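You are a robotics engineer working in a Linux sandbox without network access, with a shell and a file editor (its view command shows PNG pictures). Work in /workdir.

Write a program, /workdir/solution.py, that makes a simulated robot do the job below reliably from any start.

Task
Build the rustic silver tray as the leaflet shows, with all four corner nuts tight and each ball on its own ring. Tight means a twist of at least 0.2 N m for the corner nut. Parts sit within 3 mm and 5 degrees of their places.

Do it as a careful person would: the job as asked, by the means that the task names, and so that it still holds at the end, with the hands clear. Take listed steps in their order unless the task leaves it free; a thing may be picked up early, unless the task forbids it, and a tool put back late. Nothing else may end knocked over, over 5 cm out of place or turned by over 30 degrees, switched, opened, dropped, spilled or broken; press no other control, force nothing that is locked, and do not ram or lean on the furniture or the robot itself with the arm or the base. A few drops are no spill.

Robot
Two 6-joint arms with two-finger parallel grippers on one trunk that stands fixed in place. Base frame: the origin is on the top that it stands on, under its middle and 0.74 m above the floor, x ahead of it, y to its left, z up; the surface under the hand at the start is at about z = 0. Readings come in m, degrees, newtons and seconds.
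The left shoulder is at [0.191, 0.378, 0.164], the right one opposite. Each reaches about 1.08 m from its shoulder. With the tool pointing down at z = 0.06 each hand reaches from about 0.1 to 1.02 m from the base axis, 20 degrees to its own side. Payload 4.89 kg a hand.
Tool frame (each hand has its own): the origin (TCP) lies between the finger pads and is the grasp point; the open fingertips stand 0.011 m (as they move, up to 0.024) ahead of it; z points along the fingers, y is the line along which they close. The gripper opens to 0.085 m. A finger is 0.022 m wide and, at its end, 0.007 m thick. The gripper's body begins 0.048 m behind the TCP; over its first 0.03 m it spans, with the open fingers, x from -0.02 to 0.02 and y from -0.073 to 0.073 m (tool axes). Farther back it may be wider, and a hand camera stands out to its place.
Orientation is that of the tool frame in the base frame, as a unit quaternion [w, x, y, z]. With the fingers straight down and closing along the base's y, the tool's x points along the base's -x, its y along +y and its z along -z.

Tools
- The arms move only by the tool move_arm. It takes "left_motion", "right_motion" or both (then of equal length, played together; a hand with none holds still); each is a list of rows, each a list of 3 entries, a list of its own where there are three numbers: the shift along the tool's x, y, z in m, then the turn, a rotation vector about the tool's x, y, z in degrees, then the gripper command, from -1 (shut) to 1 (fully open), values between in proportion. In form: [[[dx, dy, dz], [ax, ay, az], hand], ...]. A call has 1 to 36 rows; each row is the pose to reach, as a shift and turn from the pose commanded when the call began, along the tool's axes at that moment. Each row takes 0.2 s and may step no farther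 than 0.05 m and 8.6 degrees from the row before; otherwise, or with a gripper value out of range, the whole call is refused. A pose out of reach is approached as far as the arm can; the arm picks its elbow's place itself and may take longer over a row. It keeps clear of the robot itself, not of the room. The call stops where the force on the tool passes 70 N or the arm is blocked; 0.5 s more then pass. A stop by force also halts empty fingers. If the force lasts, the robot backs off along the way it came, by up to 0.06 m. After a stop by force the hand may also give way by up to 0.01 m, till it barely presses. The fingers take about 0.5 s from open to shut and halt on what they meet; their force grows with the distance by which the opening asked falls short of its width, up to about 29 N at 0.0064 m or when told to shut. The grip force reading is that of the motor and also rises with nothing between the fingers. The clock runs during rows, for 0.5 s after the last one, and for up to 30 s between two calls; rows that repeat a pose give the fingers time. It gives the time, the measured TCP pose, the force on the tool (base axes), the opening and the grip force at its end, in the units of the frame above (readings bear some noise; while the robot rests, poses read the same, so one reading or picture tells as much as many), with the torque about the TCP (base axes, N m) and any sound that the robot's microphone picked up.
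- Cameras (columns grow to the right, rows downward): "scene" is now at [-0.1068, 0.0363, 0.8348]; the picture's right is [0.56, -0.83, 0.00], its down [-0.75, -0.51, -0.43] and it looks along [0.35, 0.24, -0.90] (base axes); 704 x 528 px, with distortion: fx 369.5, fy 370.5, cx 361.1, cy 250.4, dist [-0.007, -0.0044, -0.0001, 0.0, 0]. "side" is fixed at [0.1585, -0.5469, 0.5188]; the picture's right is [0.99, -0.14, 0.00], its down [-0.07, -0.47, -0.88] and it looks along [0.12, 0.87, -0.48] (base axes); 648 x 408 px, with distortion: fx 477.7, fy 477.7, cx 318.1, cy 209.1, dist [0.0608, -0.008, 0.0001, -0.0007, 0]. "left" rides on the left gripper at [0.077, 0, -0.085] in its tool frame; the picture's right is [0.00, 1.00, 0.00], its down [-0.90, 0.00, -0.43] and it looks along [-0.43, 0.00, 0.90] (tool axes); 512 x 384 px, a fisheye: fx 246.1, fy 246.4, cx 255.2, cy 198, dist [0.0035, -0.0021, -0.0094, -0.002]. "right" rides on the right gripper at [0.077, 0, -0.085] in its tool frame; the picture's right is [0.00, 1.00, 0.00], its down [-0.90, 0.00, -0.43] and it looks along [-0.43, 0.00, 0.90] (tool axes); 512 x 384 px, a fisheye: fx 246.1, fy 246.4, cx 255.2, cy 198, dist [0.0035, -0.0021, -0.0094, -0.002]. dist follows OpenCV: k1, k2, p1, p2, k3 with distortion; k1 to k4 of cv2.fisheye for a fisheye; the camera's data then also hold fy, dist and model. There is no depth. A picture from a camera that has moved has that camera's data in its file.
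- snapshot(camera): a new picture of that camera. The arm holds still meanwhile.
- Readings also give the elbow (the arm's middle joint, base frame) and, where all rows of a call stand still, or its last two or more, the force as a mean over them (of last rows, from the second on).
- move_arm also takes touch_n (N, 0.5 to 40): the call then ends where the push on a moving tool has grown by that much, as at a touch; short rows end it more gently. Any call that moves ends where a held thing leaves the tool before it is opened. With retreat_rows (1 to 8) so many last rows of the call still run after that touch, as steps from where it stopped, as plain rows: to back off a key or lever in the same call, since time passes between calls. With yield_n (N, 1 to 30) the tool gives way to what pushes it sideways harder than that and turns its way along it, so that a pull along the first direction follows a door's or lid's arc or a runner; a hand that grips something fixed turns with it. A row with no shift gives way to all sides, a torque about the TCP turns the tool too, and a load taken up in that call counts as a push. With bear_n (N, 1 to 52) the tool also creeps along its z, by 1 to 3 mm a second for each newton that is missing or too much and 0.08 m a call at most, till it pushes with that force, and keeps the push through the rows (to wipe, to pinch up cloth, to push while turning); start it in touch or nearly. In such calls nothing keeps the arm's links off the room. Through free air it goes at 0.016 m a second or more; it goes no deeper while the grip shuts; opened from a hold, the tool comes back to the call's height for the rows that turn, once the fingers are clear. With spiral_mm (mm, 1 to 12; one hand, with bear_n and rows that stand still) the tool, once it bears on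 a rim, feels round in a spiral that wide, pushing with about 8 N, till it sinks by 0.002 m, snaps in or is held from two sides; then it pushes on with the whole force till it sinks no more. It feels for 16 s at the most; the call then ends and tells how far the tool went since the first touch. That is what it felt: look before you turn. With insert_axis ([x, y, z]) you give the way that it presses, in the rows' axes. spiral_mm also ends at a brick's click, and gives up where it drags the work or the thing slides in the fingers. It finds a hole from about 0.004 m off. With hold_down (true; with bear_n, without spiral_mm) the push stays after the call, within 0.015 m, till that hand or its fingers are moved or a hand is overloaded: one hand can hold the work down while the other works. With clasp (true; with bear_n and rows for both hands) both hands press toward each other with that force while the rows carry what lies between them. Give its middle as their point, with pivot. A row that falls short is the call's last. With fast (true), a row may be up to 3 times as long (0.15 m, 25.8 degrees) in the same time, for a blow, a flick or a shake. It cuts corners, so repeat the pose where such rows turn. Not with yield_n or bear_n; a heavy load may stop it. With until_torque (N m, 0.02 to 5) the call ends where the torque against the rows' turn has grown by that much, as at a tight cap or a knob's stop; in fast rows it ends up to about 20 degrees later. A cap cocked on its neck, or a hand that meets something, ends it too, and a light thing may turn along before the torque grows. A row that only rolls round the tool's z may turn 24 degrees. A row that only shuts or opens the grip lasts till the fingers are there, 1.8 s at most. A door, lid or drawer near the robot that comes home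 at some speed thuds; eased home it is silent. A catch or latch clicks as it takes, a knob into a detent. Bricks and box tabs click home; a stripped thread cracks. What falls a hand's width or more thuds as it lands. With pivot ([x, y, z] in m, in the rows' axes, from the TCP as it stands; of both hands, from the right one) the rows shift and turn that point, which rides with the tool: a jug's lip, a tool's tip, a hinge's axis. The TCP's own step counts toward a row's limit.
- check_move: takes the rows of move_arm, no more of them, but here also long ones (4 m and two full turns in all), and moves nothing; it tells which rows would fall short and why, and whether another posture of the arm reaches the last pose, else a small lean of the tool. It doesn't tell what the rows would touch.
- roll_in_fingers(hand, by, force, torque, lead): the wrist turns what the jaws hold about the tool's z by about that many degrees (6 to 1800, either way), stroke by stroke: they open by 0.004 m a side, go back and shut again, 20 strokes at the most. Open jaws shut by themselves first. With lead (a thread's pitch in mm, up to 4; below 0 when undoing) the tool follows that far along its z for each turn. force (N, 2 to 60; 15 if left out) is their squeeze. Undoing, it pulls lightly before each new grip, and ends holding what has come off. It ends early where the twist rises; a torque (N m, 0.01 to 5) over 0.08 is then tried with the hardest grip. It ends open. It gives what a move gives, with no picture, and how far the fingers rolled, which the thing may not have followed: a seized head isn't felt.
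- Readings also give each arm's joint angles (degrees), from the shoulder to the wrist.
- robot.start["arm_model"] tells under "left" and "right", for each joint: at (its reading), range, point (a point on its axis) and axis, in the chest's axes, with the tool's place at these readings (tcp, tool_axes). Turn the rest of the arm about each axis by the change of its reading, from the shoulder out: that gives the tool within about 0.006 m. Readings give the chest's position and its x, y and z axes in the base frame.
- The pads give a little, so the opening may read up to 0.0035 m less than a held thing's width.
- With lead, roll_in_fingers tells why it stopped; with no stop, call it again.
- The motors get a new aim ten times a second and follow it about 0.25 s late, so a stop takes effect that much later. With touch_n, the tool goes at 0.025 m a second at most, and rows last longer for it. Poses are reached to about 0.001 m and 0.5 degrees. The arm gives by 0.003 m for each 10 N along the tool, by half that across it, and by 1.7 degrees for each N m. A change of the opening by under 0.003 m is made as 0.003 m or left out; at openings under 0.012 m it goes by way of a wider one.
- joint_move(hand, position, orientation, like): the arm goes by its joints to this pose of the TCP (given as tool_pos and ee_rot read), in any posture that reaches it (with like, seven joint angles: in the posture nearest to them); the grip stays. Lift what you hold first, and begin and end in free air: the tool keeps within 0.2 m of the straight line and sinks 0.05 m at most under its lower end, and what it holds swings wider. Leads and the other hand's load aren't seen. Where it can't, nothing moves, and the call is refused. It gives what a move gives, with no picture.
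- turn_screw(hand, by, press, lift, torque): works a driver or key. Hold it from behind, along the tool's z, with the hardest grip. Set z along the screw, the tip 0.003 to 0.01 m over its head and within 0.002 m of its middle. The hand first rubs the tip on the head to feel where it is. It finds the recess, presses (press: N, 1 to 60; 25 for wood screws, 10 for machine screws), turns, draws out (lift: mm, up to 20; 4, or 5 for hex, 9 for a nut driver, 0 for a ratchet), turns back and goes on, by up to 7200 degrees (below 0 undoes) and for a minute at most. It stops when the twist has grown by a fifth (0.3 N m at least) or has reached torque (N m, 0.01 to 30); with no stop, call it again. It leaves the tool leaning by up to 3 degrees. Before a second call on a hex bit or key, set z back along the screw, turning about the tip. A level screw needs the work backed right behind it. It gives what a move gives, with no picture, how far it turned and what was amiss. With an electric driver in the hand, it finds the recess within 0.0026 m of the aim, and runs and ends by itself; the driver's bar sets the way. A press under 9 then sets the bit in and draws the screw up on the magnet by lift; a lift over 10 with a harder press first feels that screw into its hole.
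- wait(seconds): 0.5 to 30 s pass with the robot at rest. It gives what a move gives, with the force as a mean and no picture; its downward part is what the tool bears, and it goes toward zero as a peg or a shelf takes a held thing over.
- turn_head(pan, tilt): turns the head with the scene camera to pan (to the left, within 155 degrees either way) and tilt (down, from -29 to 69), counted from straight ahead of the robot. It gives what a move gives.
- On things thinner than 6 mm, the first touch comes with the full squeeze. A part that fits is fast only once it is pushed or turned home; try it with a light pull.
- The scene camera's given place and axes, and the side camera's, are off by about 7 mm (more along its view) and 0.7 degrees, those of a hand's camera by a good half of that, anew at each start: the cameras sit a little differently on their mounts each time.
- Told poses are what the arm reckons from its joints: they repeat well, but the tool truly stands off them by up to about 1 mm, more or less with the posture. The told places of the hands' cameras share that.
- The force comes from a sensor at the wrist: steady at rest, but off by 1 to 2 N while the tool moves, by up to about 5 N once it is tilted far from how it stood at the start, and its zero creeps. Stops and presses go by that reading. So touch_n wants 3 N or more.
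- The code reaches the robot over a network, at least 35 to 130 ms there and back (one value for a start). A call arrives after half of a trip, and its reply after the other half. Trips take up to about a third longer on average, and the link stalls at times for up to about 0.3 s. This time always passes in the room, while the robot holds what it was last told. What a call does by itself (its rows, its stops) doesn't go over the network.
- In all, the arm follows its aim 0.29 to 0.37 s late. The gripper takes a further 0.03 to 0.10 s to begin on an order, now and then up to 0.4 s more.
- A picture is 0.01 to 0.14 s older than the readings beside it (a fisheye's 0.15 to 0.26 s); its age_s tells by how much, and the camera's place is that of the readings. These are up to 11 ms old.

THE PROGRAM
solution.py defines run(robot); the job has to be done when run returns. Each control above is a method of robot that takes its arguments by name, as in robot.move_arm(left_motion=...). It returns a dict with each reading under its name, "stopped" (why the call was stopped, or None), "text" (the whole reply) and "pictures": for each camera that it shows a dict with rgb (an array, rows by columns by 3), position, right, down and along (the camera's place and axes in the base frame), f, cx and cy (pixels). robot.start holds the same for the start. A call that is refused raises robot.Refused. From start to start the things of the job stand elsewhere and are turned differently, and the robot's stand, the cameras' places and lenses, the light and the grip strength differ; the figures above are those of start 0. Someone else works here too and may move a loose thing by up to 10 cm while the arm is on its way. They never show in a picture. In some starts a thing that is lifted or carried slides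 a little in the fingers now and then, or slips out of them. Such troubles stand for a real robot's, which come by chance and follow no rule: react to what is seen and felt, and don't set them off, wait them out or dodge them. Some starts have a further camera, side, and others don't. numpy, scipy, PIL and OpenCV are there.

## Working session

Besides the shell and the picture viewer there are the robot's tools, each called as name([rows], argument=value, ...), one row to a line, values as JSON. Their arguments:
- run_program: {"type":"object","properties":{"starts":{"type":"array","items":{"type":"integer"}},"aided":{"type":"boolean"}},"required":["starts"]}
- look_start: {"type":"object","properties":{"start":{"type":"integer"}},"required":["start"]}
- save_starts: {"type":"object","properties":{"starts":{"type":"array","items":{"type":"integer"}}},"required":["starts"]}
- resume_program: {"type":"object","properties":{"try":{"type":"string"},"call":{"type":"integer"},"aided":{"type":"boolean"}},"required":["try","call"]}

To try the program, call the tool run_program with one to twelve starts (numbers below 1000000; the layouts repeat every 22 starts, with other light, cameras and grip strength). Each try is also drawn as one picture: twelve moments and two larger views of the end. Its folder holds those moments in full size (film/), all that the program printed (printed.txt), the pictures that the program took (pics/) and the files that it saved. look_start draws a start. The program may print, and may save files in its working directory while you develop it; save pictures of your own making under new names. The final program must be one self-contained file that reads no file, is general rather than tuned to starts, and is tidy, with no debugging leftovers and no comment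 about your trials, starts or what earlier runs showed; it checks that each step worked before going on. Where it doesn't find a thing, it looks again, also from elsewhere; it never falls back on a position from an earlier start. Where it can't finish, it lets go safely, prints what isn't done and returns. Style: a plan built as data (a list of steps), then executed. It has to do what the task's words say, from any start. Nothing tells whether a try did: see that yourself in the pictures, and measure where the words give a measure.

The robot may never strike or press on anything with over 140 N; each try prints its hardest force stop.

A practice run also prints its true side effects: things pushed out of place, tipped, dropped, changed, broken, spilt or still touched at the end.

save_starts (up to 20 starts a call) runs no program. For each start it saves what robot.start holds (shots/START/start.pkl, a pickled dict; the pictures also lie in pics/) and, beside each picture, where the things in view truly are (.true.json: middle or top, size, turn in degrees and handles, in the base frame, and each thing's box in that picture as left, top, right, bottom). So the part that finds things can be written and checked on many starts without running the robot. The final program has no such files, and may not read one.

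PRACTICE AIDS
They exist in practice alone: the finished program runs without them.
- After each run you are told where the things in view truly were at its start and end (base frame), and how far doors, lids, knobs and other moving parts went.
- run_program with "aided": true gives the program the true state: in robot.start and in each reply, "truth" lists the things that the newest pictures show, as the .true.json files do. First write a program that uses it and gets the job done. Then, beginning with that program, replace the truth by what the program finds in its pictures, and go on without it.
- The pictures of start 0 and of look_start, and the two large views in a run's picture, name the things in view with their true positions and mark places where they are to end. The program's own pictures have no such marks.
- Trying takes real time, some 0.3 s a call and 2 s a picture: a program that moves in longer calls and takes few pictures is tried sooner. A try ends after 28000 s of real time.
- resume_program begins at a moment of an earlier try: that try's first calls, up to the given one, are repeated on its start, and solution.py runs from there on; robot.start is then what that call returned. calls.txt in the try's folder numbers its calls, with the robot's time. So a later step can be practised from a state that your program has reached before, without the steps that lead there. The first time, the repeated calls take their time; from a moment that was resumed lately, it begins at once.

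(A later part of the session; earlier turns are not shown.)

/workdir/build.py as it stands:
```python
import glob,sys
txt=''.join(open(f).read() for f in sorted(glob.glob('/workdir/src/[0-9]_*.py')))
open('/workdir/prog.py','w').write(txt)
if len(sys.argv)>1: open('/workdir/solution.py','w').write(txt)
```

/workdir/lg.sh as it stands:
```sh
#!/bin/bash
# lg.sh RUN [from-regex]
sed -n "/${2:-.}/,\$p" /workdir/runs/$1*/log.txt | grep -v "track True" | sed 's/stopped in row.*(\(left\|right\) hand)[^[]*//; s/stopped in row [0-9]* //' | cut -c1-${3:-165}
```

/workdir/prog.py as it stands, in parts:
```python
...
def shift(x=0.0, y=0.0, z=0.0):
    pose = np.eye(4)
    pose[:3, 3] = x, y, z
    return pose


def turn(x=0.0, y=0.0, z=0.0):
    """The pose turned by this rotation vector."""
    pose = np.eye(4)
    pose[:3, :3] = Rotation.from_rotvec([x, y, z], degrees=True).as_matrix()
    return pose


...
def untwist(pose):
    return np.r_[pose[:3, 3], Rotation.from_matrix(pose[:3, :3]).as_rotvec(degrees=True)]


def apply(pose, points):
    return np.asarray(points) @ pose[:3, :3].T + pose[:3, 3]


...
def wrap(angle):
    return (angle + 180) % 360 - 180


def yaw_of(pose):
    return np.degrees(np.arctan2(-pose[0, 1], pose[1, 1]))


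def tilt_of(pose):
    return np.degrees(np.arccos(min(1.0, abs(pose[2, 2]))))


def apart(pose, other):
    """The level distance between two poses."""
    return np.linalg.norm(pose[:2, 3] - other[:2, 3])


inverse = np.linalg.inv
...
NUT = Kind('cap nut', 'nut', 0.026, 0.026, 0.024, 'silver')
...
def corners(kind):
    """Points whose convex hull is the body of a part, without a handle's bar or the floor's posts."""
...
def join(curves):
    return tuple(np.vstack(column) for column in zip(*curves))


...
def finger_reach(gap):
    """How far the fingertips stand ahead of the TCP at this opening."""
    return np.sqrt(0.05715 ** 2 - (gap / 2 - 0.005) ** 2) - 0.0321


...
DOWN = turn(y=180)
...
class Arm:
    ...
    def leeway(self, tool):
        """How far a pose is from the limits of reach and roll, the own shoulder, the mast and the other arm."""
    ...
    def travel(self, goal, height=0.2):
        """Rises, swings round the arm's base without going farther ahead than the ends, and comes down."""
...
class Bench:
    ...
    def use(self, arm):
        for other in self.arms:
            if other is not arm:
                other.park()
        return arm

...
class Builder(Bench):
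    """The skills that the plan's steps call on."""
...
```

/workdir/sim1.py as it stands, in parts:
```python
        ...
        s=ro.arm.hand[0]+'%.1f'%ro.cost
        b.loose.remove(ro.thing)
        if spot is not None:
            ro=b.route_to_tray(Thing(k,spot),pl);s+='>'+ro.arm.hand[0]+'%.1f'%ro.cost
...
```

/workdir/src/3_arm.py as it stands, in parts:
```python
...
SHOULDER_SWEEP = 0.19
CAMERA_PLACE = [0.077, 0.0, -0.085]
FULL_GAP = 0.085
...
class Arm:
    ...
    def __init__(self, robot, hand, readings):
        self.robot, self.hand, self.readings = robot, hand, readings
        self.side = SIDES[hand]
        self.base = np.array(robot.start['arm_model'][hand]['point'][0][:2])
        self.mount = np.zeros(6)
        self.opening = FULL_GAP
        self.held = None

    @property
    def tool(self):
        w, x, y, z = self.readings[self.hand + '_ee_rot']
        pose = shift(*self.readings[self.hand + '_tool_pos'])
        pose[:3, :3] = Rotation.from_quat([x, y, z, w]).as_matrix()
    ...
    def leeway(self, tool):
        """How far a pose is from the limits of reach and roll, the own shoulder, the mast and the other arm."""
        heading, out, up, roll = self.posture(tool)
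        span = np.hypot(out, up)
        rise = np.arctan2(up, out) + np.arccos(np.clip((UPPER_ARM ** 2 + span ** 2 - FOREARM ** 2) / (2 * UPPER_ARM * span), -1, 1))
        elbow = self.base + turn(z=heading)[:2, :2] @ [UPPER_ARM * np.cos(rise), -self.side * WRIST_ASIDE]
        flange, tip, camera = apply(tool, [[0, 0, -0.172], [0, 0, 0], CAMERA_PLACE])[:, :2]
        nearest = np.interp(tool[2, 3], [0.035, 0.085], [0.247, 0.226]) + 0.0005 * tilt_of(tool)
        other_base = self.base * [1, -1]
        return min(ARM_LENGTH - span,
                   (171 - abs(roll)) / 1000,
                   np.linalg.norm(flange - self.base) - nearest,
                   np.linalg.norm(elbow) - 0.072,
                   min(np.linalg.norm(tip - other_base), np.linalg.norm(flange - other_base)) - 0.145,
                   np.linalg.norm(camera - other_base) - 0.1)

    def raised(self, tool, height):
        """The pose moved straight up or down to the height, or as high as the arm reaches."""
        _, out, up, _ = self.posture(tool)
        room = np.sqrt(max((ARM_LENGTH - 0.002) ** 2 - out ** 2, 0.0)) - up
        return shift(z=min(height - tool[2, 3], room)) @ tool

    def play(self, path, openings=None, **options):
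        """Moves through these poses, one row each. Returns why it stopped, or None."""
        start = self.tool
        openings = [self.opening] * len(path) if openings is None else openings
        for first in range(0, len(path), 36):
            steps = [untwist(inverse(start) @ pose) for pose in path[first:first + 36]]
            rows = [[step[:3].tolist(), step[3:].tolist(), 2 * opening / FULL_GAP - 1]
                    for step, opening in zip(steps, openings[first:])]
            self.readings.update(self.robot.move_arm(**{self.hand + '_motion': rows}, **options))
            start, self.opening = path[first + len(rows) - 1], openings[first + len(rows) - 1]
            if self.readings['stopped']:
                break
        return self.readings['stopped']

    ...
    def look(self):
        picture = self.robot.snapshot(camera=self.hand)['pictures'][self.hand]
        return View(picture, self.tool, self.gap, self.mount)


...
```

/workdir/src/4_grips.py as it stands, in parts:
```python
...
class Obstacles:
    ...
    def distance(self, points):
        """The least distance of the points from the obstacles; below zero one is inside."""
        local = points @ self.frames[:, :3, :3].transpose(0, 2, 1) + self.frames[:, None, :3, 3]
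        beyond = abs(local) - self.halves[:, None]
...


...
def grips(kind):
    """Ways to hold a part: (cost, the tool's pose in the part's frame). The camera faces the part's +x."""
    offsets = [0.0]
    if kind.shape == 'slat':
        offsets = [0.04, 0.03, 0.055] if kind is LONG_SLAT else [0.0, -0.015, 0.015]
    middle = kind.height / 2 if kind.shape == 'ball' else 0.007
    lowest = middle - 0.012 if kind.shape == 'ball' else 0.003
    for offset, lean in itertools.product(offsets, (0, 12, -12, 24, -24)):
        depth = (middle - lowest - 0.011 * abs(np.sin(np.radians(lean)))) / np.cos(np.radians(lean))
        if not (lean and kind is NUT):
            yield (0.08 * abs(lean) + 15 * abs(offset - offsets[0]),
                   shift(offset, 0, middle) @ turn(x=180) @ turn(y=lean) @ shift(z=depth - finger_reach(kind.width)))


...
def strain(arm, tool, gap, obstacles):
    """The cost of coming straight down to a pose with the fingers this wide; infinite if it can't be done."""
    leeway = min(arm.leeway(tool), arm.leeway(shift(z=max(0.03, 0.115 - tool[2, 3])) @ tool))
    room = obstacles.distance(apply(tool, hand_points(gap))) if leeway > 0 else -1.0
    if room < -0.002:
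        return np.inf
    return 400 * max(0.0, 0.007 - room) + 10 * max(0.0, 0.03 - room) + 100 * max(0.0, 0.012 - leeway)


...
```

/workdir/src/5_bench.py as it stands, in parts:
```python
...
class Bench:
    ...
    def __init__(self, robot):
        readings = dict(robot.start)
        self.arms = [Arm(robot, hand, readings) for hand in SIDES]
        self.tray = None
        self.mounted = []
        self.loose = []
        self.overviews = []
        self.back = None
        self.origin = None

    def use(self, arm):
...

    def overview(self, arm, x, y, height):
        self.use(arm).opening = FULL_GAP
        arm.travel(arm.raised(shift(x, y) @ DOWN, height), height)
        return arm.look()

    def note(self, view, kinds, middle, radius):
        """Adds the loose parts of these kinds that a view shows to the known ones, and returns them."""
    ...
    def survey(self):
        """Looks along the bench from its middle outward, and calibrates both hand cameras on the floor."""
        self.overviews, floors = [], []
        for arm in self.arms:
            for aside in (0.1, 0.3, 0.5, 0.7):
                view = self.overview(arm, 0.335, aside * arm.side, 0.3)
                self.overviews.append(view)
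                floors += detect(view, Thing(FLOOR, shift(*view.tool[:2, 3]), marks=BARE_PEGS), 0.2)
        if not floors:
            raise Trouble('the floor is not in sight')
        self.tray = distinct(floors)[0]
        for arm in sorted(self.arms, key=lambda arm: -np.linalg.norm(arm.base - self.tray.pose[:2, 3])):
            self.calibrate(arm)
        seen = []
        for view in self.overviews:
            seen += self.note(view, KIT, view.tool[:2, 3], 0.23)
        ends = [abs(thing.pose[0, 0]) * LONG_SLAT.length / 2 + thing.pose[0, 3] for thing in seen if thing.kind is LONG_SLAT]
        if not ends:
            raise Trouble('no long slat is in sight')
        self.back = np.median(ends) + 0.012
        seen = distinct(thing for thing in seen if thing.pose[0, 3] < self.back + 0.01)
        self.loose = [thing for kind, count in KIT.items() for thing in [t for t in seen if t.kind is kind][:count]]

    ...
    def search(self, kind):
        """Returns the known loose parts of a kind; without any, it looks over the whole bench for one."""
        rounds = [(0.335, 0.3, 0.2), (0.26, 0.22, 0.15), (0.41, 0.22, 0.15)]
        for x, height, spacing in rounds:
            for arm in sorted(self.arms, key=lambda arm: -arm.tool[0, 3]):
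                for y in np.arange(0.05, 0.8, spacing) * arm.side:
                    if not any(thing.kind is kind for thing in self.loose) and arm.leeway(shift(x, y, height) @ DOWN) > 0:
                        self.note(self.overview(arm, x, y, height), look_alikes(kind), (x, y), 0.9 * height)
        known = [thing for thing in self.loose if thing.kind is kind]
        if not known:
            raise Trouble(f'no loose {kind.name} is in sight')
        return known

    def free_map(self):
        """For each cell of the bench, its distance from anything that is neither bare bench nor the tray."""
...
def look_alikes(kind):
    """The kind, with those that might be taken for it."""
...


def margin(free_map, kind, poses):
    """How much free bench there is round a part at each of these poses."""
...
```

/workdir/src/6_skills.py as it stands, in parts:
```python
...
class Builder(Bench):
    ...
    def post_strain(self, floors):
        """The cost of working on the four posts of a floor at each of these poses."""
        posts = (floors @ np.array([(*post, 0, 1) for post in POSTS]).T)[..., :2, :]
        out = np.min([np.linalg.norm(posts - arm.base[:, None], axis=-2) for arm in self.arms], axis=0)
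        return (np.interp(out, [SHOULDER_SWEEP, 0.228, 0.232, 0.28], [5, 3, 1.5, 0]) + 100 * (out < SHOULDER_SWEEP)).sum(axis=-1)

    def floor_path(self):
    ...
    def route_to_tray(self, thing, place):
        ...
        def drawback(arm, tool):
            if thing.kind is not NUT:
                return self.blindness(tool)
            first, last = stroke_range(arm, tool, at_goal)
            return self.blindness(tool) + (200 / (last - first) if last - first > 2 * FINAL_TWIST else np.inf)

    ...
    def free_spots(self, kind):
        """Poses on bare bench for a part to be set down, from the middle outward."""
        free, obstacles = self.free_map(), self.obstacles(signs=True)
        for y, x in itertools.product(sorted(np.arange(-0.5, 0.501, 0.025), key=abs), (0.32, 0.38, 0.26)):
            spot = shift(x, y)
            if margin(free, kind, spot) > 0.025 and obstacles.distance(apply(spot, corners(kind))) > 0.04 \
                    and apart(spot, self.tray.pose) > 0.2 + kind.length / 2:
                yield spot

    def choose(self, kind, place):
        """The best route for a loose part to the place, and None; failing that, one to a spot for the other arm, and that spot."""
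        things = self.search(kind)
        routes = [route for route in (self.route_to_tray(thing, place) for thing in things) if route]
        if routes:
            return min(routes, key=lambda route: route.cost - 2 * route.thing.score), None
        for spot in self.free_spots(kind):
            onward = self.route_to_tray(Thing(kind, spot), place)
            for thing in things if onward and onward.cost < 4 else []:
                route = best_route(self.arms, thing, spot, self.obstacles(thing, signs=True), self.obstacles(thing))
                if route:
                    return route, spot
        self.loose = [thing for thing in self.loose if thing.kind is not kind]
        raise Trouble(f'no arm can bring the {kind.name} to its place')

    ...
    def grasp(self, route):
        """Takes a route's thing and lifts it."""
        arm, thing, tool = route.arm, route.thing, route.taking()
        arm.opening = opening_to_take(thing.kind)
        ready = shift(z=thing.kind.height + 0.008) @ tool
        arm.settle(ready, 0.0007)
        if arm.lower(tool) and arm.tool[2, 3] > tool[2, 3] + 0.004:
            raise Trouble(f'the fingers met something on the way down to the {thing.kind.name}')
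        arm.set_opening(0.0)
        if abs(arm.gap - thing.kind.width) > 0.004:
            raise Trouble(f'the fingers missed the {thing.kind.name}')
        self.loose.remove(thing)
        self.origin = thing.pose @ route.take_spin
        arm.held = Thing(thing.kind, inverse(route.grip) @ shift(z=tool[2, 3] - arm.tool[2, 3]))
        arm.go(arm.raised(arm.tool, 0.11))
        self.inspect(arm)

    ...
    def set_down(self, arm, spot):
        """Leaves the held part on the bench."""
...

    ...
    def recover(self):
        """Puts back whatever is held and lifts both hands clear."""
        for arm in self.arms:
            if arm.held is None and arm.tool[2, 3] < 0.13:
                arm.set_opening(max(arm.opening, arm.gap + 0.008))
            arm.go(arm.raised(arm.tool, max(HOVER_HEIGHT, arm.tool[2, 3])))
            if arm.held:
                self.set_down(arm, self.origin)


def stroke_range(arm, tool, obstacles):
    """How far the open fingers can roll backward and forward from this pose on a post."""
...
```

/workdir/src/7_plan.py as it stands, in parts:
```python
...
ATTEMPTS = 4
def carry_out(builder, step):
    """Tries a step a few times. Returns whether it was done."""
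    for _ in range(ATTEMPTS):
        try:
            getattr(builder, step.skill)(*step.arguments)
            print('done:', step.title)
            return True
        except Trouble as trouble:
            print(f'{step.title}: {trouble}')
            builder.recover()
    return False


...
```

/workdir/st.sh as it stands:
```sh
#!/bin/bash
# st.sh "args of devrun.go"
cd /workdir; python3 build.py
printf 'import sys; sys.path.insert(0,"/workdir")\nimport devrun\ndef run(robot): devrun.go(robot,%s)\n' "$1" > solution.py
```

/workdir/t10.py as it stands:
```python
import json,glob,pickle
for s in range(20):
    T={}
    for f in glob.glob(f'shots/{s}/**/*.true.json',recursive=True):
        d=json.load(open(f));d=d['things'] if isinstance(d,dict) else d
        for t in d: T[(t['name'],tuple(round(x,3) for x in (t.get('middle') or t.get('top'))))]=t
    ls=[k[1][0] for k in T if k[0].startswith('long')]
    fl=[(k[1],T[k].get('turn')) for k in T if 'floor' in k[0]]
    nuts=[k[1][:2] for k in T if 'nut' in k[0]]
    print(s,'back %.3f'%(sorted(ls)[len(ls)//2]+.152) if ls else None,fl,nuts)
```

```bash
cd /workdir && head -c 600 shots/3/pics/000_scene.true.json; echo; sed -i "s/(t.get('middle') or t.get('top'))/[v for k,v in t.items() if isinstance(v,list) and len(v)==3][0]/" t10.py; python3 t10.py 2>&1 | cut -c1-200
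```

```text
{"time_s": 0.0, "things": [{"name": "plank floor", "centre": [0.308, -0.23, 0.035], "size": [0.28, 0.18, 0.07], "yaw": -159.0, "tilt": 0, "foot_top_z": [0.0, 0.071], "box": [322, 241, 428, 346]}, {"name": "long slat", "centre": [0.368, -0.02, 0.014], "size": [0.28, 0.022, 0.012], "yaw": 0.0, "tilt": 0, "foot_top_z": [0.008, 0.02], "box": [286, 259, 319, 343]}, {"name": "long slat", "centre": [0.368, 0.026, 0.014], "size": [0.28, 0.022, 0.012], "yaw": 0.0, "tilt": 0, "foot_top_z": [0.008, 0.02], "box": [272, 264, 302, 350]}, {"name": "long slat", "centre": [0.368, 0.072, 0.014], "size": [0.28, 
0 back 0.470 [((0.296, 0.332, 0.035), None)] []
1 back 0.470 [((0.322, 0.319, 0.035), None)] []
2 back 0.520 [((0.272, -0.201, 0.035), None)] []
3 back 0.520 [((0.308, -0.23, 0.035), None)] []
4 back 0.470 [((0.241, 0.323, 0.035), None)] []
5 back 0.520 [((0.318, -0.209, 0.035), None)] []
6 back 0.470 [((0.281, 0.35, 0.035), None)] []
7 back 0.420 [((0.247, 0.333, 0.035), None)] []
8 back 0.519 [((0.311, -0.226, 0.035), None)] []
9 back 0.470 [((0.306, 0.329, 0.035), None)] []
10 back 0.520 [((0.293, -0.224, 0.035), None)] []
11 back 0.520 [((0.294, -0.221, 0.035), None)] []
12 back 0.470 [((0.29, 0.33, 0.035), None)] []
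13 back 0.470 [((0.289, 0.333, 0.035), None)] []
14 back 0.464 [((0.309, 0.328, 0.035), None)] []
15 back 0.520 [((0.304, -0.3, 0.035), None)] []
16 back 0.470 [((0.299, 0.356, 0.035), None)] []
17 back 0.470 [((0.312, 0.328, 0.035), None)] []
18 back 0.470 [((0.295, 0.359, 0.035), None)] []
19 back 0.470 [((0.293, 0.35, 0.035), None)] []
```

```bash
cd /workdir && cat > solution.py <<'E'
import sys; sys.path.insert(0,"/workdir")
from prog import *
def run(robot):
    b=Builder(robot);L,R=b.arms
    def ok(a,goal):
        up=shift(z=.08)@goal
        rows=[]
        for p in (up,goal):
            s=untwist(inverse(a.tool)@p);rows.append([s[:3].tolist(),s[3:].tolist(),0.0])
        r=robot.check_move(**{a.hand+'_motion':rows});return r
    b.use(R).travel(shift(.33,-.5,.15)@DOWN)
    first=True
    for r in (.15,.17,.187,.21):
        out=[]
        for cam in (0,180):
            for lean in (0,12,24,30,36,42):
                p=R.base+r*turn(z=-25)[:2,0]
                g=shift(*p,.035)@turn(z=-25)@turn(y=lean)@turn(z=cam)@DOWN
                t=ok(R,g)['text']
                if first or (r==.187 and lean in(0,30) and cam==0): print(t[:420]);first=False
                out.append(('Y' if 'short' not in t else 'n')+('+' if R.leeway(g)>0 else '-'))
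            out.append('|')
        print(r,' '.join(out))
    for a in (R,L):
        b.use(a).travel(shift(.3,0,.15)@DOWN)
        for x in (.07,.09,.11,.14):
            out=[]
            for y in (-.08,0,.08):
                for yaw in (0,90,180,-90):
                    g=shift(x,y,.035)@turn(z=yaw*.999)@DOWN
                    t=ok(a,g)['text']
                    out.append(('Y' if 'short' not in t else 'n')+('+' if a.leeway(g)>0 else '-'))
                out.append('|')
            print(a.hand,x,' '.join(out))
E
```

```text
(no output)
```

run_program(starts=[7])

```text
start 7: the program ran to its end; ended at 50 s after 151 calls; force stops 0; side effects: none; picture: runs/022_start7/film.png
truly, at the start (base frame, m): plank floor middle [0.247, 0.333, 0.035], turned -91.0 degrees; long slat middle [0.268, 0.53, 0.014], turned 0.0 degrees; long slat middle [0.268, 0.576, 0.014], turned 0.0 degrees; long slat middle [0.268, 0.622, 0.014], turned 0.0 degrees; long slat middle [0.268, 0.668, 0.014], turned 0.0 degrees; short slat middle [0.253, 0.714, 0.014], turned 0.0 degrees; short slat middle [0.315, 0.779, 0.014], turned 17.0 degrees; tray handle middle [0.253, 0.132, 0.03], turned 0.0 degrees; tray handle middle [0.253, 0.082, 0.03], turned 0.0 degrees; ball ring middle [0.185, 0.039, 0.016], turned 92.0 degrees; white plastered ball middle [0.158, -0.093, 0.033], turned -90.0 degrees; ball ring middle [0.2, -0.028, 0.016], turned 105.0 degrees; large silver ball middle [0.231, -0.093, 0.039], turned -90.0 degrees; ball ring middle [0.322, -0.029, 0.016], turned -90.0 degrees; small silver ball middle [0.304, -0.093, 0.029], turned -90.0 degrees; ball ring middle [0.395, -0.029, 0.016], turned -90.0 degrees
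truly, at the end (base frame, m): plank floor middle [0.247, 0.333, 0.035], turned -91.0 degrees; long slat middle [0.268, 0.53, 0.014], turned 0.0 degrees; long slat middle [0.268, 0.576, 0.014], turned 0.0 degrees; long slat middle [0.268, 0.622, 0.014], turned 0.0 degrees; long slat middle [0.268, 0.668, 0.014], turned 0.0 degrees; short slat middle [0.253, 0.714, 0.014], turned 0.0 degrees; short slat middle [0.315, 0.779, 0.014], turned 17.0 degrees; tray handle middle [0.253, 0.132, 0.03], turned 0.0 degrees; tray handle middle [0.253, 0.082, 0.03], turned 0.0 degrees; ball ring middle [0.185, 0.039, 0.016], turned 92.0 degrees; white plastered ball middle [0.158, -0.093, 0.033], turned -90.0 degrees; ball ring middle [0.2, -0.028, 0.016], turned 105.0 degrees; large silver ball middle [0.231, -0.093, 0.039], turned -90.0 degrees; ball ring middle [0.322, -0.029, 0.016], turned -90.0 degrees; small silver ball middle [0.304, -0.093, 0.029], turned -90.0 degrees; ball ring middle [0.395, -0.029, 0.016], turned -90.0 degrees
right hand would fall short: row 1, 2 (row 1: the arm would meet the robot's body; short by 0.05 m and 9.0 degrees; no clear posture reaches the last pose from here; it does with the tool turned by [-10.0, 28.0, 0.0] degrees about the base axes)
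0.15 n- n- Y- Y- Y- Y- | n- n- n- n- n- n- |
0.17 n- n- Y- Y- Y+ Y+ | n- n- n- n- n+ n+ |
right hand would fall short: row 1, 2 (row 1: the arm would meet the robot's body; short by 0.012 m and 3.0 degrees; no clear posture reaches the last pose from here; it does with the tool turned by [-14.0, 6.0, 0.0] degrees about the base axes)
every row is in reach
0.187 n- Y- Y- Y+ Y+ Y+ | n- n- n- n+ n+ n+ |
0.21 n- Y- Y+ Y+ Y+ Y+ | n- n- n+ n+ n+ n+ |
right 0.07 Y+ Y+ Y+ Y+ | n+ n+ Y+ n+ | Y+ Y+ Y+ Y+ |
right 0.09 Y+ Y+ Y+ Y+ | n+ n+ Y+ n+ | Y+ Y+ Y+ Y+ |
right 0.11 Y+ Y+ Y+ Y+ | Y+ Y+ Y+ Y+ | Y+ Y+ Y+ Y+ |
right 0.14 Y+ Y+ Y+ Y+ | Y+ Y+ Y+ Y+ | Y+ Y+ Y+ Y+ |
left 0.07 Y+ Y+ n+ Y+ | n+ n+ n+ n+ | Y+ Y+ n+ Y+ |
left 0.09 Y+ Y+ n+ Y+ | n+ n+ n+ n+ | Y+ Y+ n+ Y+ |
left 0.11 Y+ Y+ n+ Y+ | Y+ n+ n+ n+ | Y+ Y+ n+ Y+ |
left 0.14 Y+ Y+ n+ Y+ | Y+ Y+ n+ Y+ | Y+ Y+ n+ Y+ |
```

```bash
cd /workdir && python3 - <<'E'
import re
def sub(f,a,b):
    s=open('src/'+f).read();assert s.count(a)==1,(f,a,s.count(a));open('src/'+f,'w').write(s.replace(a,b))
sub('3_arm.py','''        self.held = None

    @property
    def tool''','''        self.held = None
        self.aim = None
        self.mishaps = []

    @property
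    def tool''')
sub('3_arm.py',"[[0, 0, -0.172], [0, 0, 0], CAMERA_PLACE]","[[0, 0, -0.2], [0, 0, 0], CAMERA_PLACE]")
sub('3_arm.py',"""                   np.linalg.norm(elbow) - 0.072,
""","""                   np.linalg.norm(elbow) - 0.072,
                   min(np.linalg.norm(tip), np.linalg.norm(flange)) - 0.1,
""")
sub('3_arm.py',"        start = self.tool\n        openings","        start, self.aim = self.tool, path[-1]\n        openings")
sub('4_grips.py',"(0, 12, -12, 24, -24)):","(0, 12, -12, 24, -24, 34)):")
sub('4_grips.py',"""        if not (lean and kind is NUT):
            yield (0.08 * abs(lean) + 15 * abs(offset - offsets[0]),
                   shift(offset, 0, middle) @ turn(x=180) @ turn(y=lean) @ shift(z=depth - finger_reach(kind.width)))
""","""        yield (0.08 * abs(lean) + 15 * abs(offset - offsets[0]),
               shift(offset, 0, middle) @ turn(x=180) @ turn(y=lean) @ shift(z=depth - finger_reach(kind.width)))
""")
sub('4_grips.py',"""    return 400 * max(0.0, 0.007 - room) + 10 * max(0.0, 0.03 - room) + 100 * max(0.0, 0.012 - leeway)
""","""    mishaps = sum(apart(tool, other) < 0.09 and abs(wrap(yaw_of(tool) - yaw_of(other))) < 45 for other in arm.mishaps)
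    return 400 * max(0.0, 0.007 - room) + 10 * max(0.0, 0.03 - room) + 100 * max(0.0, 0.012 - leeway) + 1.5 * mishaps
""")
sub('6_skills.py',"""        out = np.min([np.linalg.norm(posts - arm.base[:, None], axis=-2) for arm in self.arms], axis=0)
        return (np.interp(out, [SHOULDER_SWEEP, 0.228, 0.232, 0.28], [5, 3, 1.5, 0]) + 100 * (out < SHOULDER_SWEEP)).sum(axis=-1)
""","""        out = np.array([np.linalg.norm(posts - arm.base[:, None], axis=-2) for arm in self.arms])
        costs = np.interp(out, [0.229, 0.233, 0.28, 0.6, 0.87, 0.888, 0.892], [10, 1.5, 0, 0, 2, 3, 10]).min(axis=0)
        return (costs + np.interp(out.min(axis=0), [SHOULDER_SWEEP, SHOULDER_SWEEP + 0.01], [100, 0])).sum(axis=-1)
""")
sub('6_skills.py',"""            first, last = stroke_range(arm, tool, at_goal)
            return""","""            first, last = stroke_range(arm, tool, at_goal) if tilt_of(tool) < 1 else (0, 0)
            return""")
sub('6_skills.py','''        """Poses on bare bench for a part to be set down, from the middle outward."""
        free, obstacles = self.free_map(), self.obstacles(signs=True)
        for y, x in itertools.product(sorted(np.arange(-0.5, 0.501, 0.025), key=abs), (0.32, 0.38, 0.26)):
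            spot = shift(x, y)
            if margin(free, kind, spot) > 0.025 and obstacles.distance(apply(spot, corners(kind))) > 0.04 \\
                    and apart(spot, self.tray.pose) > 0.2 + kind.length / 2:
                yield spot
''','''        """Poses for a part to be set down: where others of its kind lay, and on bare bench from the middle outward."""
        free, obstacles = self.free_map(), self.obstacles(signs=True)
        grid = [shift(x, y) for y in sorted(np.arange(-0.5, 0.501, 0.025), key=abs) for x in (0.32, 0.38, 0.26)]
        bare = [spot for spot in grid if margin(free, kind, spot) > 0.025 and apart(spot, self.tray.pose) > 0.2 + kind.length / 2]
        vacated = [shift(*thing.pose[:3, 3]) @ turn(z=yaw_of(thing.pose)) for thing in self.taken if thing.kind is kind]
        return [spot for spot in vacated + bare if obstacles.distance(apply(spot, corners(kind))) > 0.015]
''')
sub('6_skills.py',"onward.cost < 4","onward.cost < 8")
sub('6_skills.py',"        self.origin = thing.pose @ route.take_spin\n","        self.taken.append(replace(thing, pose=thing.pose @ route.take_spin))\n")
sub('6_skills.py',"self.set_down(arm, self.origin)","self.set_down(arm, self.taken[-1].pose)")
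sub('6_skills.py',"""        for arm in self.arms:
            if arm.held is None and""","""        for arm in self.arms:
            arm.mishaps += [arm.aim] * (arm.aim is not None)
            if arm.held is None and""")
sub('5_bench.py',"        self.origin = None\n","")
sub('5_bench.py',"        self.loose = []\n","        self.loose = []\n        self.taken = []\n")
sub('5_bench.py',"""    def overview(self, arm, x, y, height):
        self.use(arm).opening = FULL_GAP
        arm.travel(arm.raised(shift(x, y) @ DOWN, height), height)
        return arm.look()
""","""    def overview(self, arm, pose):
        self.use(arm).opening = FULL_GAP
        arm.travel(arm.raised(pose, pose[2, 3]), pose[2, 3])
        return arm.look()
""")
sub('5_bench.py',"self.overview(arm, 0.335, aside * arm.side, 0.3)","self.overview(arm, shift(0.335, aside * arm.side, 0.3) @ DOWN)")
sub('5_bench.py',"""        rounds = [(0.335, 0.3, 0.2), (0.26, 0.22, 0.15), (0.41, 0.22, 0.15)]
        for x, height, spacing in rounds:
            for arm in sorted(self.arms, key=lambda arm: -arm.tool[0, 3]):
                for y in np.arange(0.05, 0.8, spacing) * arm.side:
                    if not any(thing.kind is kind for thing in self.loose) and arm.leeway(shift(x, y, height) @ DOWN) > 0:
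                        self.note(self.overview(arm, x, y, height), look_alikes(kind), (x, y), 0.9 * height)
""","""        for x, height, yaw in [(0.335, 0.3, 0), (0.22, 0.22, 90), (0.4, 0.22, 0)]:
            for arm in sorted(self.arms, key=lambda arm: -arm.tool[0, 3]):
                for y in np.arange(0.02, 0.85, 0.65 * height) * arm.side:
                    pose = shift(x, y, height) @ turn(z=-yaw * np.sign(y - arm.base[1] + 1e-6) * -1) @ DOWN
                    if not any(thing.kind is kind for thing in self.loose) and arm.leeway(pose) > 0:
                        self.note(self.overview(arm, pose), look_alikes(kind), (x, y), 0.9 * height)
""")
sub('5_bench.py',"turn(z=-yaw * np.sign(y - arm.base[1] + 1e-6) * -1)","turn(z=np.copysign(yaw, y - arm.base[1]))")
sub('7_plan.py',"""    for _ in range(ATTEMPTS):
        try:""","""    for arm in builder.arms:
        arm.mishaps.clear()
    for _ in range(ATTEMPTS):
        try:""")
s=open('sim1.py').read().replace("        b.loose.remove(ro.thing)\n","        b.loose.remove(ro.thing);b.taken.append(ro.thing)\n");open('sim1.py','w').write(s)
E
python3 build.py; time python3 sim1.py 7 10 3 16
```

```text
start10 back 0.516 20 (290.8,-223.0,-2.7 y-17.24 t0.0) -> (290.8,-213.0,-2.7 y-30.24 t0.0) 3 strain 0.3 room 0.026 min 0.022 0.7s
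    r1.4 r1.2 r1.0 r0.8 r1.5 r1.0 r4.0 r2.0 r3.5(100,2s) r3.4(100,1s) r1.9>l3.8(100,2s) r2.6>r3.2(100,2s) r1.2 r0.9 r1.0 r2.0 r1.0 r0.7 r0.9 r1.1
start16 back 0.465 20 (294.9,354.1,1.9 y9.88 t0.0) -> (364.9,334.1,1.9 y81.38 t0.0) 12 strain 0.8 room 0.023 min 0.008 0.8s
    l1.4 l1.4 l0.9 l1.0 l1.3 l1.9 l2.3 l1.1 l3.3(90,2s) l3.7(100,2s) l3.5(100,1s) l3.3(100,0s) l1.2 l1.1 l0.9 l6.2 l1.1 l0.9 l0.8 l1.2
start3 back 0.520 20 (309.3,-229.0,-1.9 y20.22 t0.0) -> (289.3,-179.0,-1.9 y-18.78 t0.0) 7 strain 0.3 room 0.026 min 0.022 0.8s
    r1.4 r1.2 r1.1 r3.3 r1.3 r1.1 r3.4 r1.0 r3.5(100,2s) r3.5(100,1s) r4.7(100,1s) r2.5>r3.2(100,2s) r1.3 r1.0 r1.0 r1.9 r1.1 r0.8 r1.0 r1.2
start7 back 0.425 19 (251.5,333.0,-4.2 y-90.28 t0.0) -> (341.5,313.0,-4.2 y-90.28 t0.0) 10 strain 2.7 room 0.013 min 0.013 0.7s
    l1.5 l1.4 l1.2 l0.8 l1.9 l1.5 l2.0 l3.4 l3.3(100,2s) l3.4(100,1s) r4.7(100,0s) none l1.1 l0.9 l1.0 l2.0 l1.0 l0.7 l0.9 l1.1
real	0m42.156s
user	0m40.903s
sys	0m1.049s
```

```bash
cd /workdir && sed -i 's/\[0.229, 0.233, 0.28, 0.6, 0.87, 0.888, 0.892\], \[10, 1.5, 0, 0, 2, 3, 10\]/[0.229, 0.233, 0.28, 0.5, 0.55, 0.888, 0.892], [10, 1.5, 0, 0, 4, 5, 12]/' src/6_skills.py && ./st.sh "" && python3 sim1.py 7 10 3
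```

```text
start10 back 0.516 20 (290.8,-223.0,-2.7 y-17.24 t0.0) -> (370.8,-213.0,-2.7 y-75.74 t0.0) 10 strain 0.1 room 0.019 min 0.007 0.8s
    r1.5 r1.2 r1.0 r1.1 r1.7 r1.3 r4.0 r2.3 r3.5(100,2s) r3.6(100,1s) r4.1(100,1s) r2.6>r3.7(100,2s) r1.4 r1.1 r1.1 r2.0 r1.3 r0.9 r1.0 r1.1
start3 back 0.520 20 (309.3,-229.0,-1.9 y20.22 t0.0) -> (359.3,-219.0,-1.9 y-44.78 t0.0) 11 strain 0.0 room 0.014 min 0.014 0.6s
    r1.5 r1.2 r1.1 r3.4 r1.4 r1.5 r3.4 r1.3 r3.5(100,2s) r3.6(100,1s) r3.8(100,1s) r2.5>r3.5(90,2s) r1.4 r1.0 r1.1 r2.0 r1.2 r0.8 r1.0 r1.2
start7 back 0.425 19 (251.5,333.0,-4.2 y-90.28 t0.0) -> (341.5,313.0,-4.2 y-90.28 t0.0) 10 strain 5.0 room 0.013 min 0.013 0.8s
    l1.5 l1.4 l1.2 l0.8 l1.9 l1.5 l2.0 l3.4 l3.3(100,2s) l3.4(100,1s) r4.7(100,1s) none l1.1 l0.9 l1.0 l2.0 l1.0 l0.7 l0.9 l1.1
```

run_program(starts=[3,7])

```text
start 3: the program ran to its end; ended at 1075 s after 580 calls; force stops 0; side effects: none; picture: runs/023_start3/film.png
truly, at the start (base frame, m): plank floor middle [0.308, -0.23, 0.035], turned -159.0 degrees; long slat middle [0.368, -0.02, 0.014], turned 0.0 degrees; long slat middle [0.368, 0.026, 0.014], turned 0.0 degrees; long slat middle [0.368, 0.072, 0.014], turned 0.0 degrees; long slat middle [0.368, 0.118, 0.014], turned 0.0 degrees; short slat middle [0.353, 0.164, 0.014], turned 0.0 degrees; short slat middle [0.348, 0.247, 0.012], turned 161.0 degrees; tray handle middle [0.353, -0.418, 0.03], turned 0.0 degrees; tray handle middle [0.353, -0.468, 0.03], turned 0.0 degrees; ball ring middle [0.276, -0.579, 0.016], turned -90.0 degrees; white plastered ball middle [0.258, -0.643, 0.033], turned -90.0 degrees; ball ring middle [0.349, -0.579, 0.016], turned -90.0 degrees; large silver ball middle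 [0.331, -0.643, 0.039], turned -90.0 degrees; ball ring middle [0.422, -0.579, 0.016], turned -90.0 degrees; small silver ball middle [0.404, -0.643, 0.029], turned -90.0 degrees; ball ring middle [0.495, -0.579, 0.016], turned -90.0 degrees
truly, at the end (base frame, m): plank floor middle [0.39, -0.244, 0.035], turned 158.0 degrees; long slat middle [0.361, -0.313, 0.018], turned 157.0 degrees; long slat middle [0.418, -0.175, 0.042], turned -22.0 degrees; long slat middle [0.419, -0.175, 0.018], turned 157.0 degrees; long slat middle [0.361, -0.313, 0.042], turned 157.0 degrees; short slat middle [0.274, -0.196, 0.03], turned -113.0 degrees; short slat middle [0.505, -0.292, 0.03], turned 67.0 degrees; tray handle middle [0.274, -0.195, 0.07], turned -113.0 degrees; tray handle middle [0.505, -0.292, 0.07], turned -112.0 degrees; ball ring middle [0.276, -0.579, 0.016], turned -90.0 degrees; white plastered ball middle [0.258, -0.643, 0.033], turned -90.0 degrees; ball ring middle [0.349, -0.579, 0.016], turned -90.0 degrees; large silver ball middle [0.331, -0.643, 0.039], turned -90.0 degrees; ball ring middle [0.422, -0.579, 0.016], turned -90.0 degrees; small silver ball middle [0.404, -0.643, 0.029], turned -90.0 degrees; ball ring middle [0.495, -0.579, 0.016], turned -90.0 degrees
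577 cap nut 3: the cap nut does not get tight
"/workdir/devrun.py", line 26, in new
    r=old(self,*a,**k);fn(self,r,*a,**k);return r
  File "/workdir/prog.py", line 1298, in screw
    raise Trouble('the cap nut does not get tight')
prog.Trouble: the cap nut does not get tight

During handling of the above exception, another exception occurred:

Traceback (most recent call last):
  File "/workdir/devrun.py", line 73, in go
    if not carry_out(b,st): print('FAILED at',i,st.title);break
           ~~~~~~~~~^^^^^^
  File "/workdir/prog.py", line 1379, in carry_out
    builder.recover()
    ~~~~~~~~~~~~~~~^^
  File "/workdir/prog.py", line 1308, in recover
    self.set_down(arm, self.taken[-1].pose)
    ~~~~~~~~~~~~~^^^^^^^^^^^^^^^^^^^^^^^^^^
  File "/workdir/prog.py", line 1184, in set_down
    arm.travel(shift(z=0.03) @ tool, 0.3 if arm.held.kind is LONG_SLAT else 0.2)
    ~~~~~~~~~~^^^^^^^^^^^^^^^^^^^^^^^^^^^^^^^^^^^^^^^^^^^^^^^^^^^^^^^^^^^^^^^^^^
  File "/workdir/prog.py", line 638, in travel
    self.follow(thin(line(self.tool, swing[0], 0.01) + swing + line(swing[-1], goal, 0.01), self.tool))
    ~~~~~~~~~~~^^^^^^^^^^^^^^^^^^^^^^^^^^^^^^^^^^^^^^^^^^^^^^^^^^^^^^^^^^^^^^^^^^^^^^^^^^^^^^^^^^^^^^^^
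  File "/workdir/prog.py", line 610, in follow
    raise Trouble(f'the {self.hand} arm did not get to {path[-1][:3, 3].round(3)}: {stopped or "it fell short"}')
prog.Trouble: the right arm did not get to [ 0.5  -0.52  0.07]: stopped in row 6 (right hand): the held thing left the tool; the commanded pose is now the measured one

real 769

start 7: the program ran to its end; ended at 692 s after 310 calls; force stops 0; side effects: none; picture: runs/023_start7/film.png
truly, at the start (base frame, m): plank floor middle [0.247, 0.333, 0.035], turned -91.0 degrees; long slat middle [0.268, 0.53, 0.014], turned 0.0 degrees; long slat middle [0.268, 0.576, 0.014], turned 0.0 degrees; long slat middle [0.268, 0.622, 0.014], turned 0.0 degrees; long slat middle [0.268, 0.668, 0.014], turned 0.0 degrees; short slat middle [0.253, 0.714, 0.014], turned 0.0 degrees; short slat middle [0.315, 0.779, 0.014], turned 17.0 degrees; tray handle middle [0.253, 0.132, 0.03], turned 0.0 degrees; tray handle middle [0.253, 0.082, 0.03], turned 0.0 degrees; ball ring middle [0.185, 0.039, 0.016], turned 92.0 degrees; white plastered ball middle [0.158, -0.093, 0.033], turned -90.0 degrees; ball ring middle [0.2, -0.028, 0.016], turned 105.0 degrees; large silver ball middle [0.231, -0.093, 0.039], turned -90.0 degrees; ball ring middle [0.322, -0.029, 0.016], turned -90.0 degrees; small silver ball middle [0.304, -0.093, 0.029], turned -90.0 degrees; ball ring middle [0.395, -0.029, 0.016], turned -90.0 degrees
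truly, at the end (base frame, m): plank floor middle [0.358, 0.327, 0.035], turned -92.0 degrees; long slat middle [0.269, 0.53, 0.014], turned 0.0 degrees; long slat middle [0.268, 0.576, 0.014], turned 0.0 degrees; long slat middle [0.433, 0.324, 0.018], turned 88.0 degrees; long slat middle [0.284, 0.329, 0.018], turned -92.0 degrees; short slat middle [0.253, 0.714, 0.014], turned 0.0 degrees; short slat middle [0.315, 0.779, 0.014], turned 17.0 degrees; tray handle middle [0.253, 0.132, 0.03], turned 0.0 degrees; tray handle middle [0.253, 0.082, 0.03], turned 0.0 degrees; ball ring middle [0.185, 0.039, 0.016], turned 92.0 degrees; white plastered ball middle [0.158, -0.093, 0.033], turned -90.0 degrees; ball ring middle [0.2, -0.028, 0.016], turned 105.0 degrees; large silver ball middle [0.231, -0.093, 0.039], turned -90.0 degrees; ball ring middle [0.322, -0.029, 0.016], turned -90.0 degrees; small silver ball middle [0.304, -0.093, 0.029], turned -90.0 degrees; ball ring middle [0.395, -0.029, 0.016], turned -90.0 degrees
144 layer 1: long slat 2: the long slat does not go over the posts
201 layer 1: long slat 2: the long slat does not go over the posts
233 layer 1: long slat 2: the long slat does not sit at its place
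304 layer 1: long slat 2: the long slat does not go over the posts
FAILED at 3 layer 1: long slat 2
real 351
```

```bash
cd /workdir && ./lg.sh 023_start7 . 150 | head -90
```

```text
[0] == step 0 find the parts clock 0.0 real 0
[26] calib right [ 1.9   3.5   4.6   0.08  0.   -0.06] (246.5,332.9,0.0 y-90.82 t0.0) 0.93
[35] calib left [-1.17  0.53 -8.54  0.19 -0.1  -0.01] (246.8,332.9,0.0 y-90.33 t0.0) 0.92
[35] survey back 0.420 (246.8,332.9,0.0 y-90.33 t0.0) 
   long slat: (268.3,530.1,8.6 y0.33 t0.2)0.93 (268.9,576.1,8.8 y0.51 t0.4)0.93 (267.6,622.1,8.7 y0.41 t0.1)0.93 (267.1,668.0,9.0 y0.30 t0.2)0.92
   short slat: (252.8,714.1,8.2 y0.52 t0.1)0.91 (314.4,779.5,8.6 y17.76 t0.0)0.84
   handle: (253.4,82.3,7.8 y-0.24 t0.1)0.69 (255.0,131.3,8.3 y0.45 t0.0)0.68
   cap nut: (378.5,81.3,7.5 y-0.00 t0.0)0.62 (304.6,27.0,7.2 y-0.00 t0.0)0.59 (259.3,-620.0,8.0 y-0.00 t0.0)0.48 (231.1,23.9,7.3 y-0.00 t0.0)0.45
   ring: (395.4,-29.4,7.9 y-0.00 t0.0)0.81 (185.1,39.4,6.8 y-0.00 t0.0)0.79 (323.7,-29.6,7.0 y-0.00 t0.0)0.77 (200.2,-28.1,7.3 y-0.00 t0.0)0.76
   white ball: (157.4,-92.9,8.0 y-0.00 t0.0)0.98
   large silver ball: (231.0,-93.2,8.2 y-0.00 t0.0)0.96
   small silver ball: (304.7,-93.4,6.4 y-0.00 t0.0)0.92
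   gold ball: (378.8,-93.5,6.1 y-0.00 t0.0)0.97
[35] ## done: find the parts
[35] == step 1 lay the floor within reach clock 114.2 real 78
[35] path 10 (246.8,332.9,0.0 y-90.33 t0.0) (336.8,312.9,0.0 y-90.33 t0.0) strain 106.77 -> 4.98
[42]   touch (267.6,305.1,34.9 y-90.81 t0.1) dz 3.7
[48] path 3 (337.7,313.5,-0.2 y-90.27 t0.3) (357.7,323.5,-0.2 y-96.77 t0.3) strain 4.98 -> 1.25
[54]   touch (317.7,341.1,35.0 y-14.25 t0.3) dz 3.0
[60] path 2 (355.0,322.0,0.1 y-94.13 t0.3) (365.0,332.0,0.1 y-100.63 t0.3) strain 4.93 -> 0.67
[64]   touch (336.4,350.1,34.9 y-18.89 t0.5) dz 3.1
[70] path 2 (355.5,323.2,0.2 y-93.17 t0.3) (365.5,333.2,0.2 y-99.67 t0.3) strain 8.29 -> 0.72
[74]   touch (336.6,352.1,35.0 y-17.72 t0.3) dz 3.0
[80] ## done: lay the floor within reach
[80] == step 2 layer 1: long slat 1 clock 249.9 real 125
[80] choose long slat left cost 4.75 (267.6,622.1,8.7 y0.41 t0.1) tool (237.7,621.9,36.5 y0.41 t0.1) -> (432.4,294.9,39.3 y88.39 t0.4)
[84]   examine True (268.5,623.0,9.6 y0.35 t0.3) 0.93
[89]   held [-29.83   0.76  28.03  -0.     0.     0.01] 0.94 gap 0.022
[91]   held [-30.69   0.76  28.03   0.    -0.     0.01] 0.38 gap 0.022
[93]   held [-30.44   0.76  28.03  -0.    -0.     0.01] 0.48 gap 0.022
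[93]   misfit 0.92 line_up 0.48 [ 0.36  0.14 64.95  0.01 -0.11  0.05]
[95]   held [-30.74   0.76  28.03  -0.    -0.     0.01] 0.43 gap 0.022
[95]   misfit 0.59 line_up 0.43 [-0.58 -0.79 64.77  0.01 -0.11  0.04]
[97]   bear held z 46.3 grip 41.8 F[0.1 0.2 0.2] M[-0.07  0.02  0.02] gap 0.022
[98]   touch (432.8,293.8,41.5 y88.38 t0.5) dz 3.6
[98]   slip_on True held z 13.6 grip 41.9 F[0.1 0.2 1.7] M[ 0.04 -0.01  0.02] gap 0.022
[101]   misfit 1.21 confirm 0.67 [ 0.52  0.49  0.    0.   -0.    0.28]
[101] ## done: layer 1: long slat 1
[101] == step 3 layer 1: long slat 2 clock 288.0 real 146
[101] choose long slat left cost 1.20 (267.1,668.0,9.0 y0.30 t0.2) tool (227.0,667.8,36.6 y0.30 t0.2) -> (282.5,288.4,39.6 y88.33 t0.4)
[105]   examine True (268.2,669.2,9.8 y0.34 t0.9) 0.91
[110]   held [-39.52   0.77  27.24   0.    -0.     0.14] 0.93 gap 0.022
[112]   held [-40.59   0.77  27.24   0.    -0.     0.14] 0.44 gap 0.022
[116]   held [-40.77   0.77  27.24  -0.    -0.     0.14] 0.48 gap 0.022
[116]   misfit 0.54 line_up 0.48 [-0.39 -0.   64.96 -0.16 -0.11 -0.07]
[117]   touch (284.2,288.9,99.1 y88.54 t0.5) dz 9.0
[117]   slip_on False held z 72.0 grip 41.6 F[-0.1  0.3  0.3] M[-0.07  0.01  0.01] gap 0.022
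[120]   held [-40.44   0.77  27.24  -0.    -0.     0.14] 0.40 gap 0.022
[122]   held [-40.59   0.77  27.24   0.    -0.     0.14] 0.46 gap 0.022
[122]   misfit 0.66 line_up 0.46 [-0.39  0.02 64.76  0.09 -0.03 -0.12]
[123]   touch (284.4,289.0,98.0 y88.54 t0.3) dz 7.9
[123]   slip_on False held z 70.9 grip 42.0 F[0.2 0.4 0.6] M[-0.08  0.05  0.03] gap 0.022
[126]   held [-40.05   0.77  27.24   0.    -0.     0.14] 0.34 gap 0.022
[129]   held [-40.15   0.77  27.24   0.    -0.     0.14] 0.44 gap 0.022
[129]   misfit 0.42 line_up 0.44 [ 0.09 -0.5  64.77 -0.16  0.05 -0.02]
[130]   touch (284.2,288.6,96.2 y88.54 t0.5) dz 6.2
[130]   slip_on False held z 69.1 grip 41.6 F[0.2 1.  0.9] M[-0.13  0.03  0.02] gap 0.022
[133]   held [-40.28   0.77  27.24   0.    -0.     0.14] 0.41 gap 0.022
[138]   held [-40.31   0.77  27.24   0.    -0.     0.14] 0.43 gap 0.022
[138]   misfit 0.80 line_up 0.43 [ 0.24 -0.75 64.7   0.41  0.14 -0.1 ]
[139]   touch (283.1,288.6,96.3 y88.54 t0.3) dz 6.3
[139]   slip_on False held z 69.2 grip 42.1 F[ 0.4  0.5 -0.3] M[-0.11  0.08  0.01] gap 0.022
[142]   held [-40.17   0.77  27.24   0.    -0.     0.14] 0.44 gap 0.022
[144]   held [-40.2    0.77  27.24  -0.    -0.     0.14] 0.40 gap 0.022
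[144]   misfit 0.40 line_up 0.40 [-0.42 -0.28 64.44 -0.08 -0.03 -0.13]
[144] ## layer 1: long slat 2: the long slat does not go over the posts
[147]   touch (227.8,667.9,36.9 y0.81 t1.0) dz 3.8
[150] choose long slat left cost 2.70 (268.2,669.7,10.0 y-179.33 t1.0) tool (228.0,668.9,37.4 y0.66 t0.7) -> (283.0,289.2,40.4 y88.53 t0.4)
[154]   examine True (268.1,669.9,10.2 y-178.96 t1.9) 0.89
[160]   held [-39.02   0.61  27.58  -0.     0.     0.  ] 0.87 gap 0.022
[162]   held [-40.15   0.61  27.58  -0.    -0.     0.  ] 0.62 gap 0.022
[167]   held [-39.91   0.61  27.58  -0.    -0.     0.  ] 0.53 gap 0.022
[167]   misfit 0.90 line_up 0.53 [ 0.29  0.02 64.99 -0.07 -0.19  0.13]
[172]   held [-39.91   0.61  27.58   0.     0.     0.  ] 0.52 gap 0.022
[172]   misfit 0.90 line_up 0.52 [ 0.04 -0.22 65.15 -0.16  0.05  0.31]
[176]   held [-39.86   0.61  27.58   0.     0.     0.  ] 0.53 gap 0.022
[176]   misfit 0.64 line_up 0.53 [-0.56 -0.1  64.26  0.25 -0.02  0.14]
[177]   touch (284.0,289.4,100.3 y88.54 t0.1) dz 9.9
[177]   slip_on False held z 72.7 grip 41.9 F[ 0.5  0.6 -0.2] M[-0.15  0.07  0.02] gap 0.022
[180]   held [-39.58   0.61  27.58  -0.    -0.     0.  ] 0.56 gap 0.022
[182]   held [-39.65   0.61  27.58  -0.    -0.     0.  ] 0.60 gap 0.022
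[182]   misfit 0.43 line_up 0.60 [-0.31  0.03 64.62 -0.08 -0.03 -0.01]
[183]   touch (284.2,289.2,96.7 y88.54 t0.4) dz 6.3
[183]   slip_on False held z 69.2 grip 41.9 F[0.7 0.7 0.9] M[-0.12  0.08  0.03] gap 0.022
[186]   held [-39.32   0.61  27.58  -0.    -0.     0.  ] 0.46 gap 0.022
[189]   held [-39.76   0.61  27.58  -0.    -0.     0.  ] 0.45 gap 0.022
[189]   misfit 0.21 line_up 0.45 [-0.45 -0.29 64.74  0.09 -0.35 -0.03]
[190]   touch (284.4,289.8,96.6 y88.54 t0.3) dz 6.0
[190]   slip_on False held z 69.0 grip 42.1 F[0.5 0.7 1.4] M[-0.08  0.03  0.  ] gap 0.022
[193]   held [-39.54   0.61  27.58  -0.    -0.     0.  ] 0.54 gap 0.022
```

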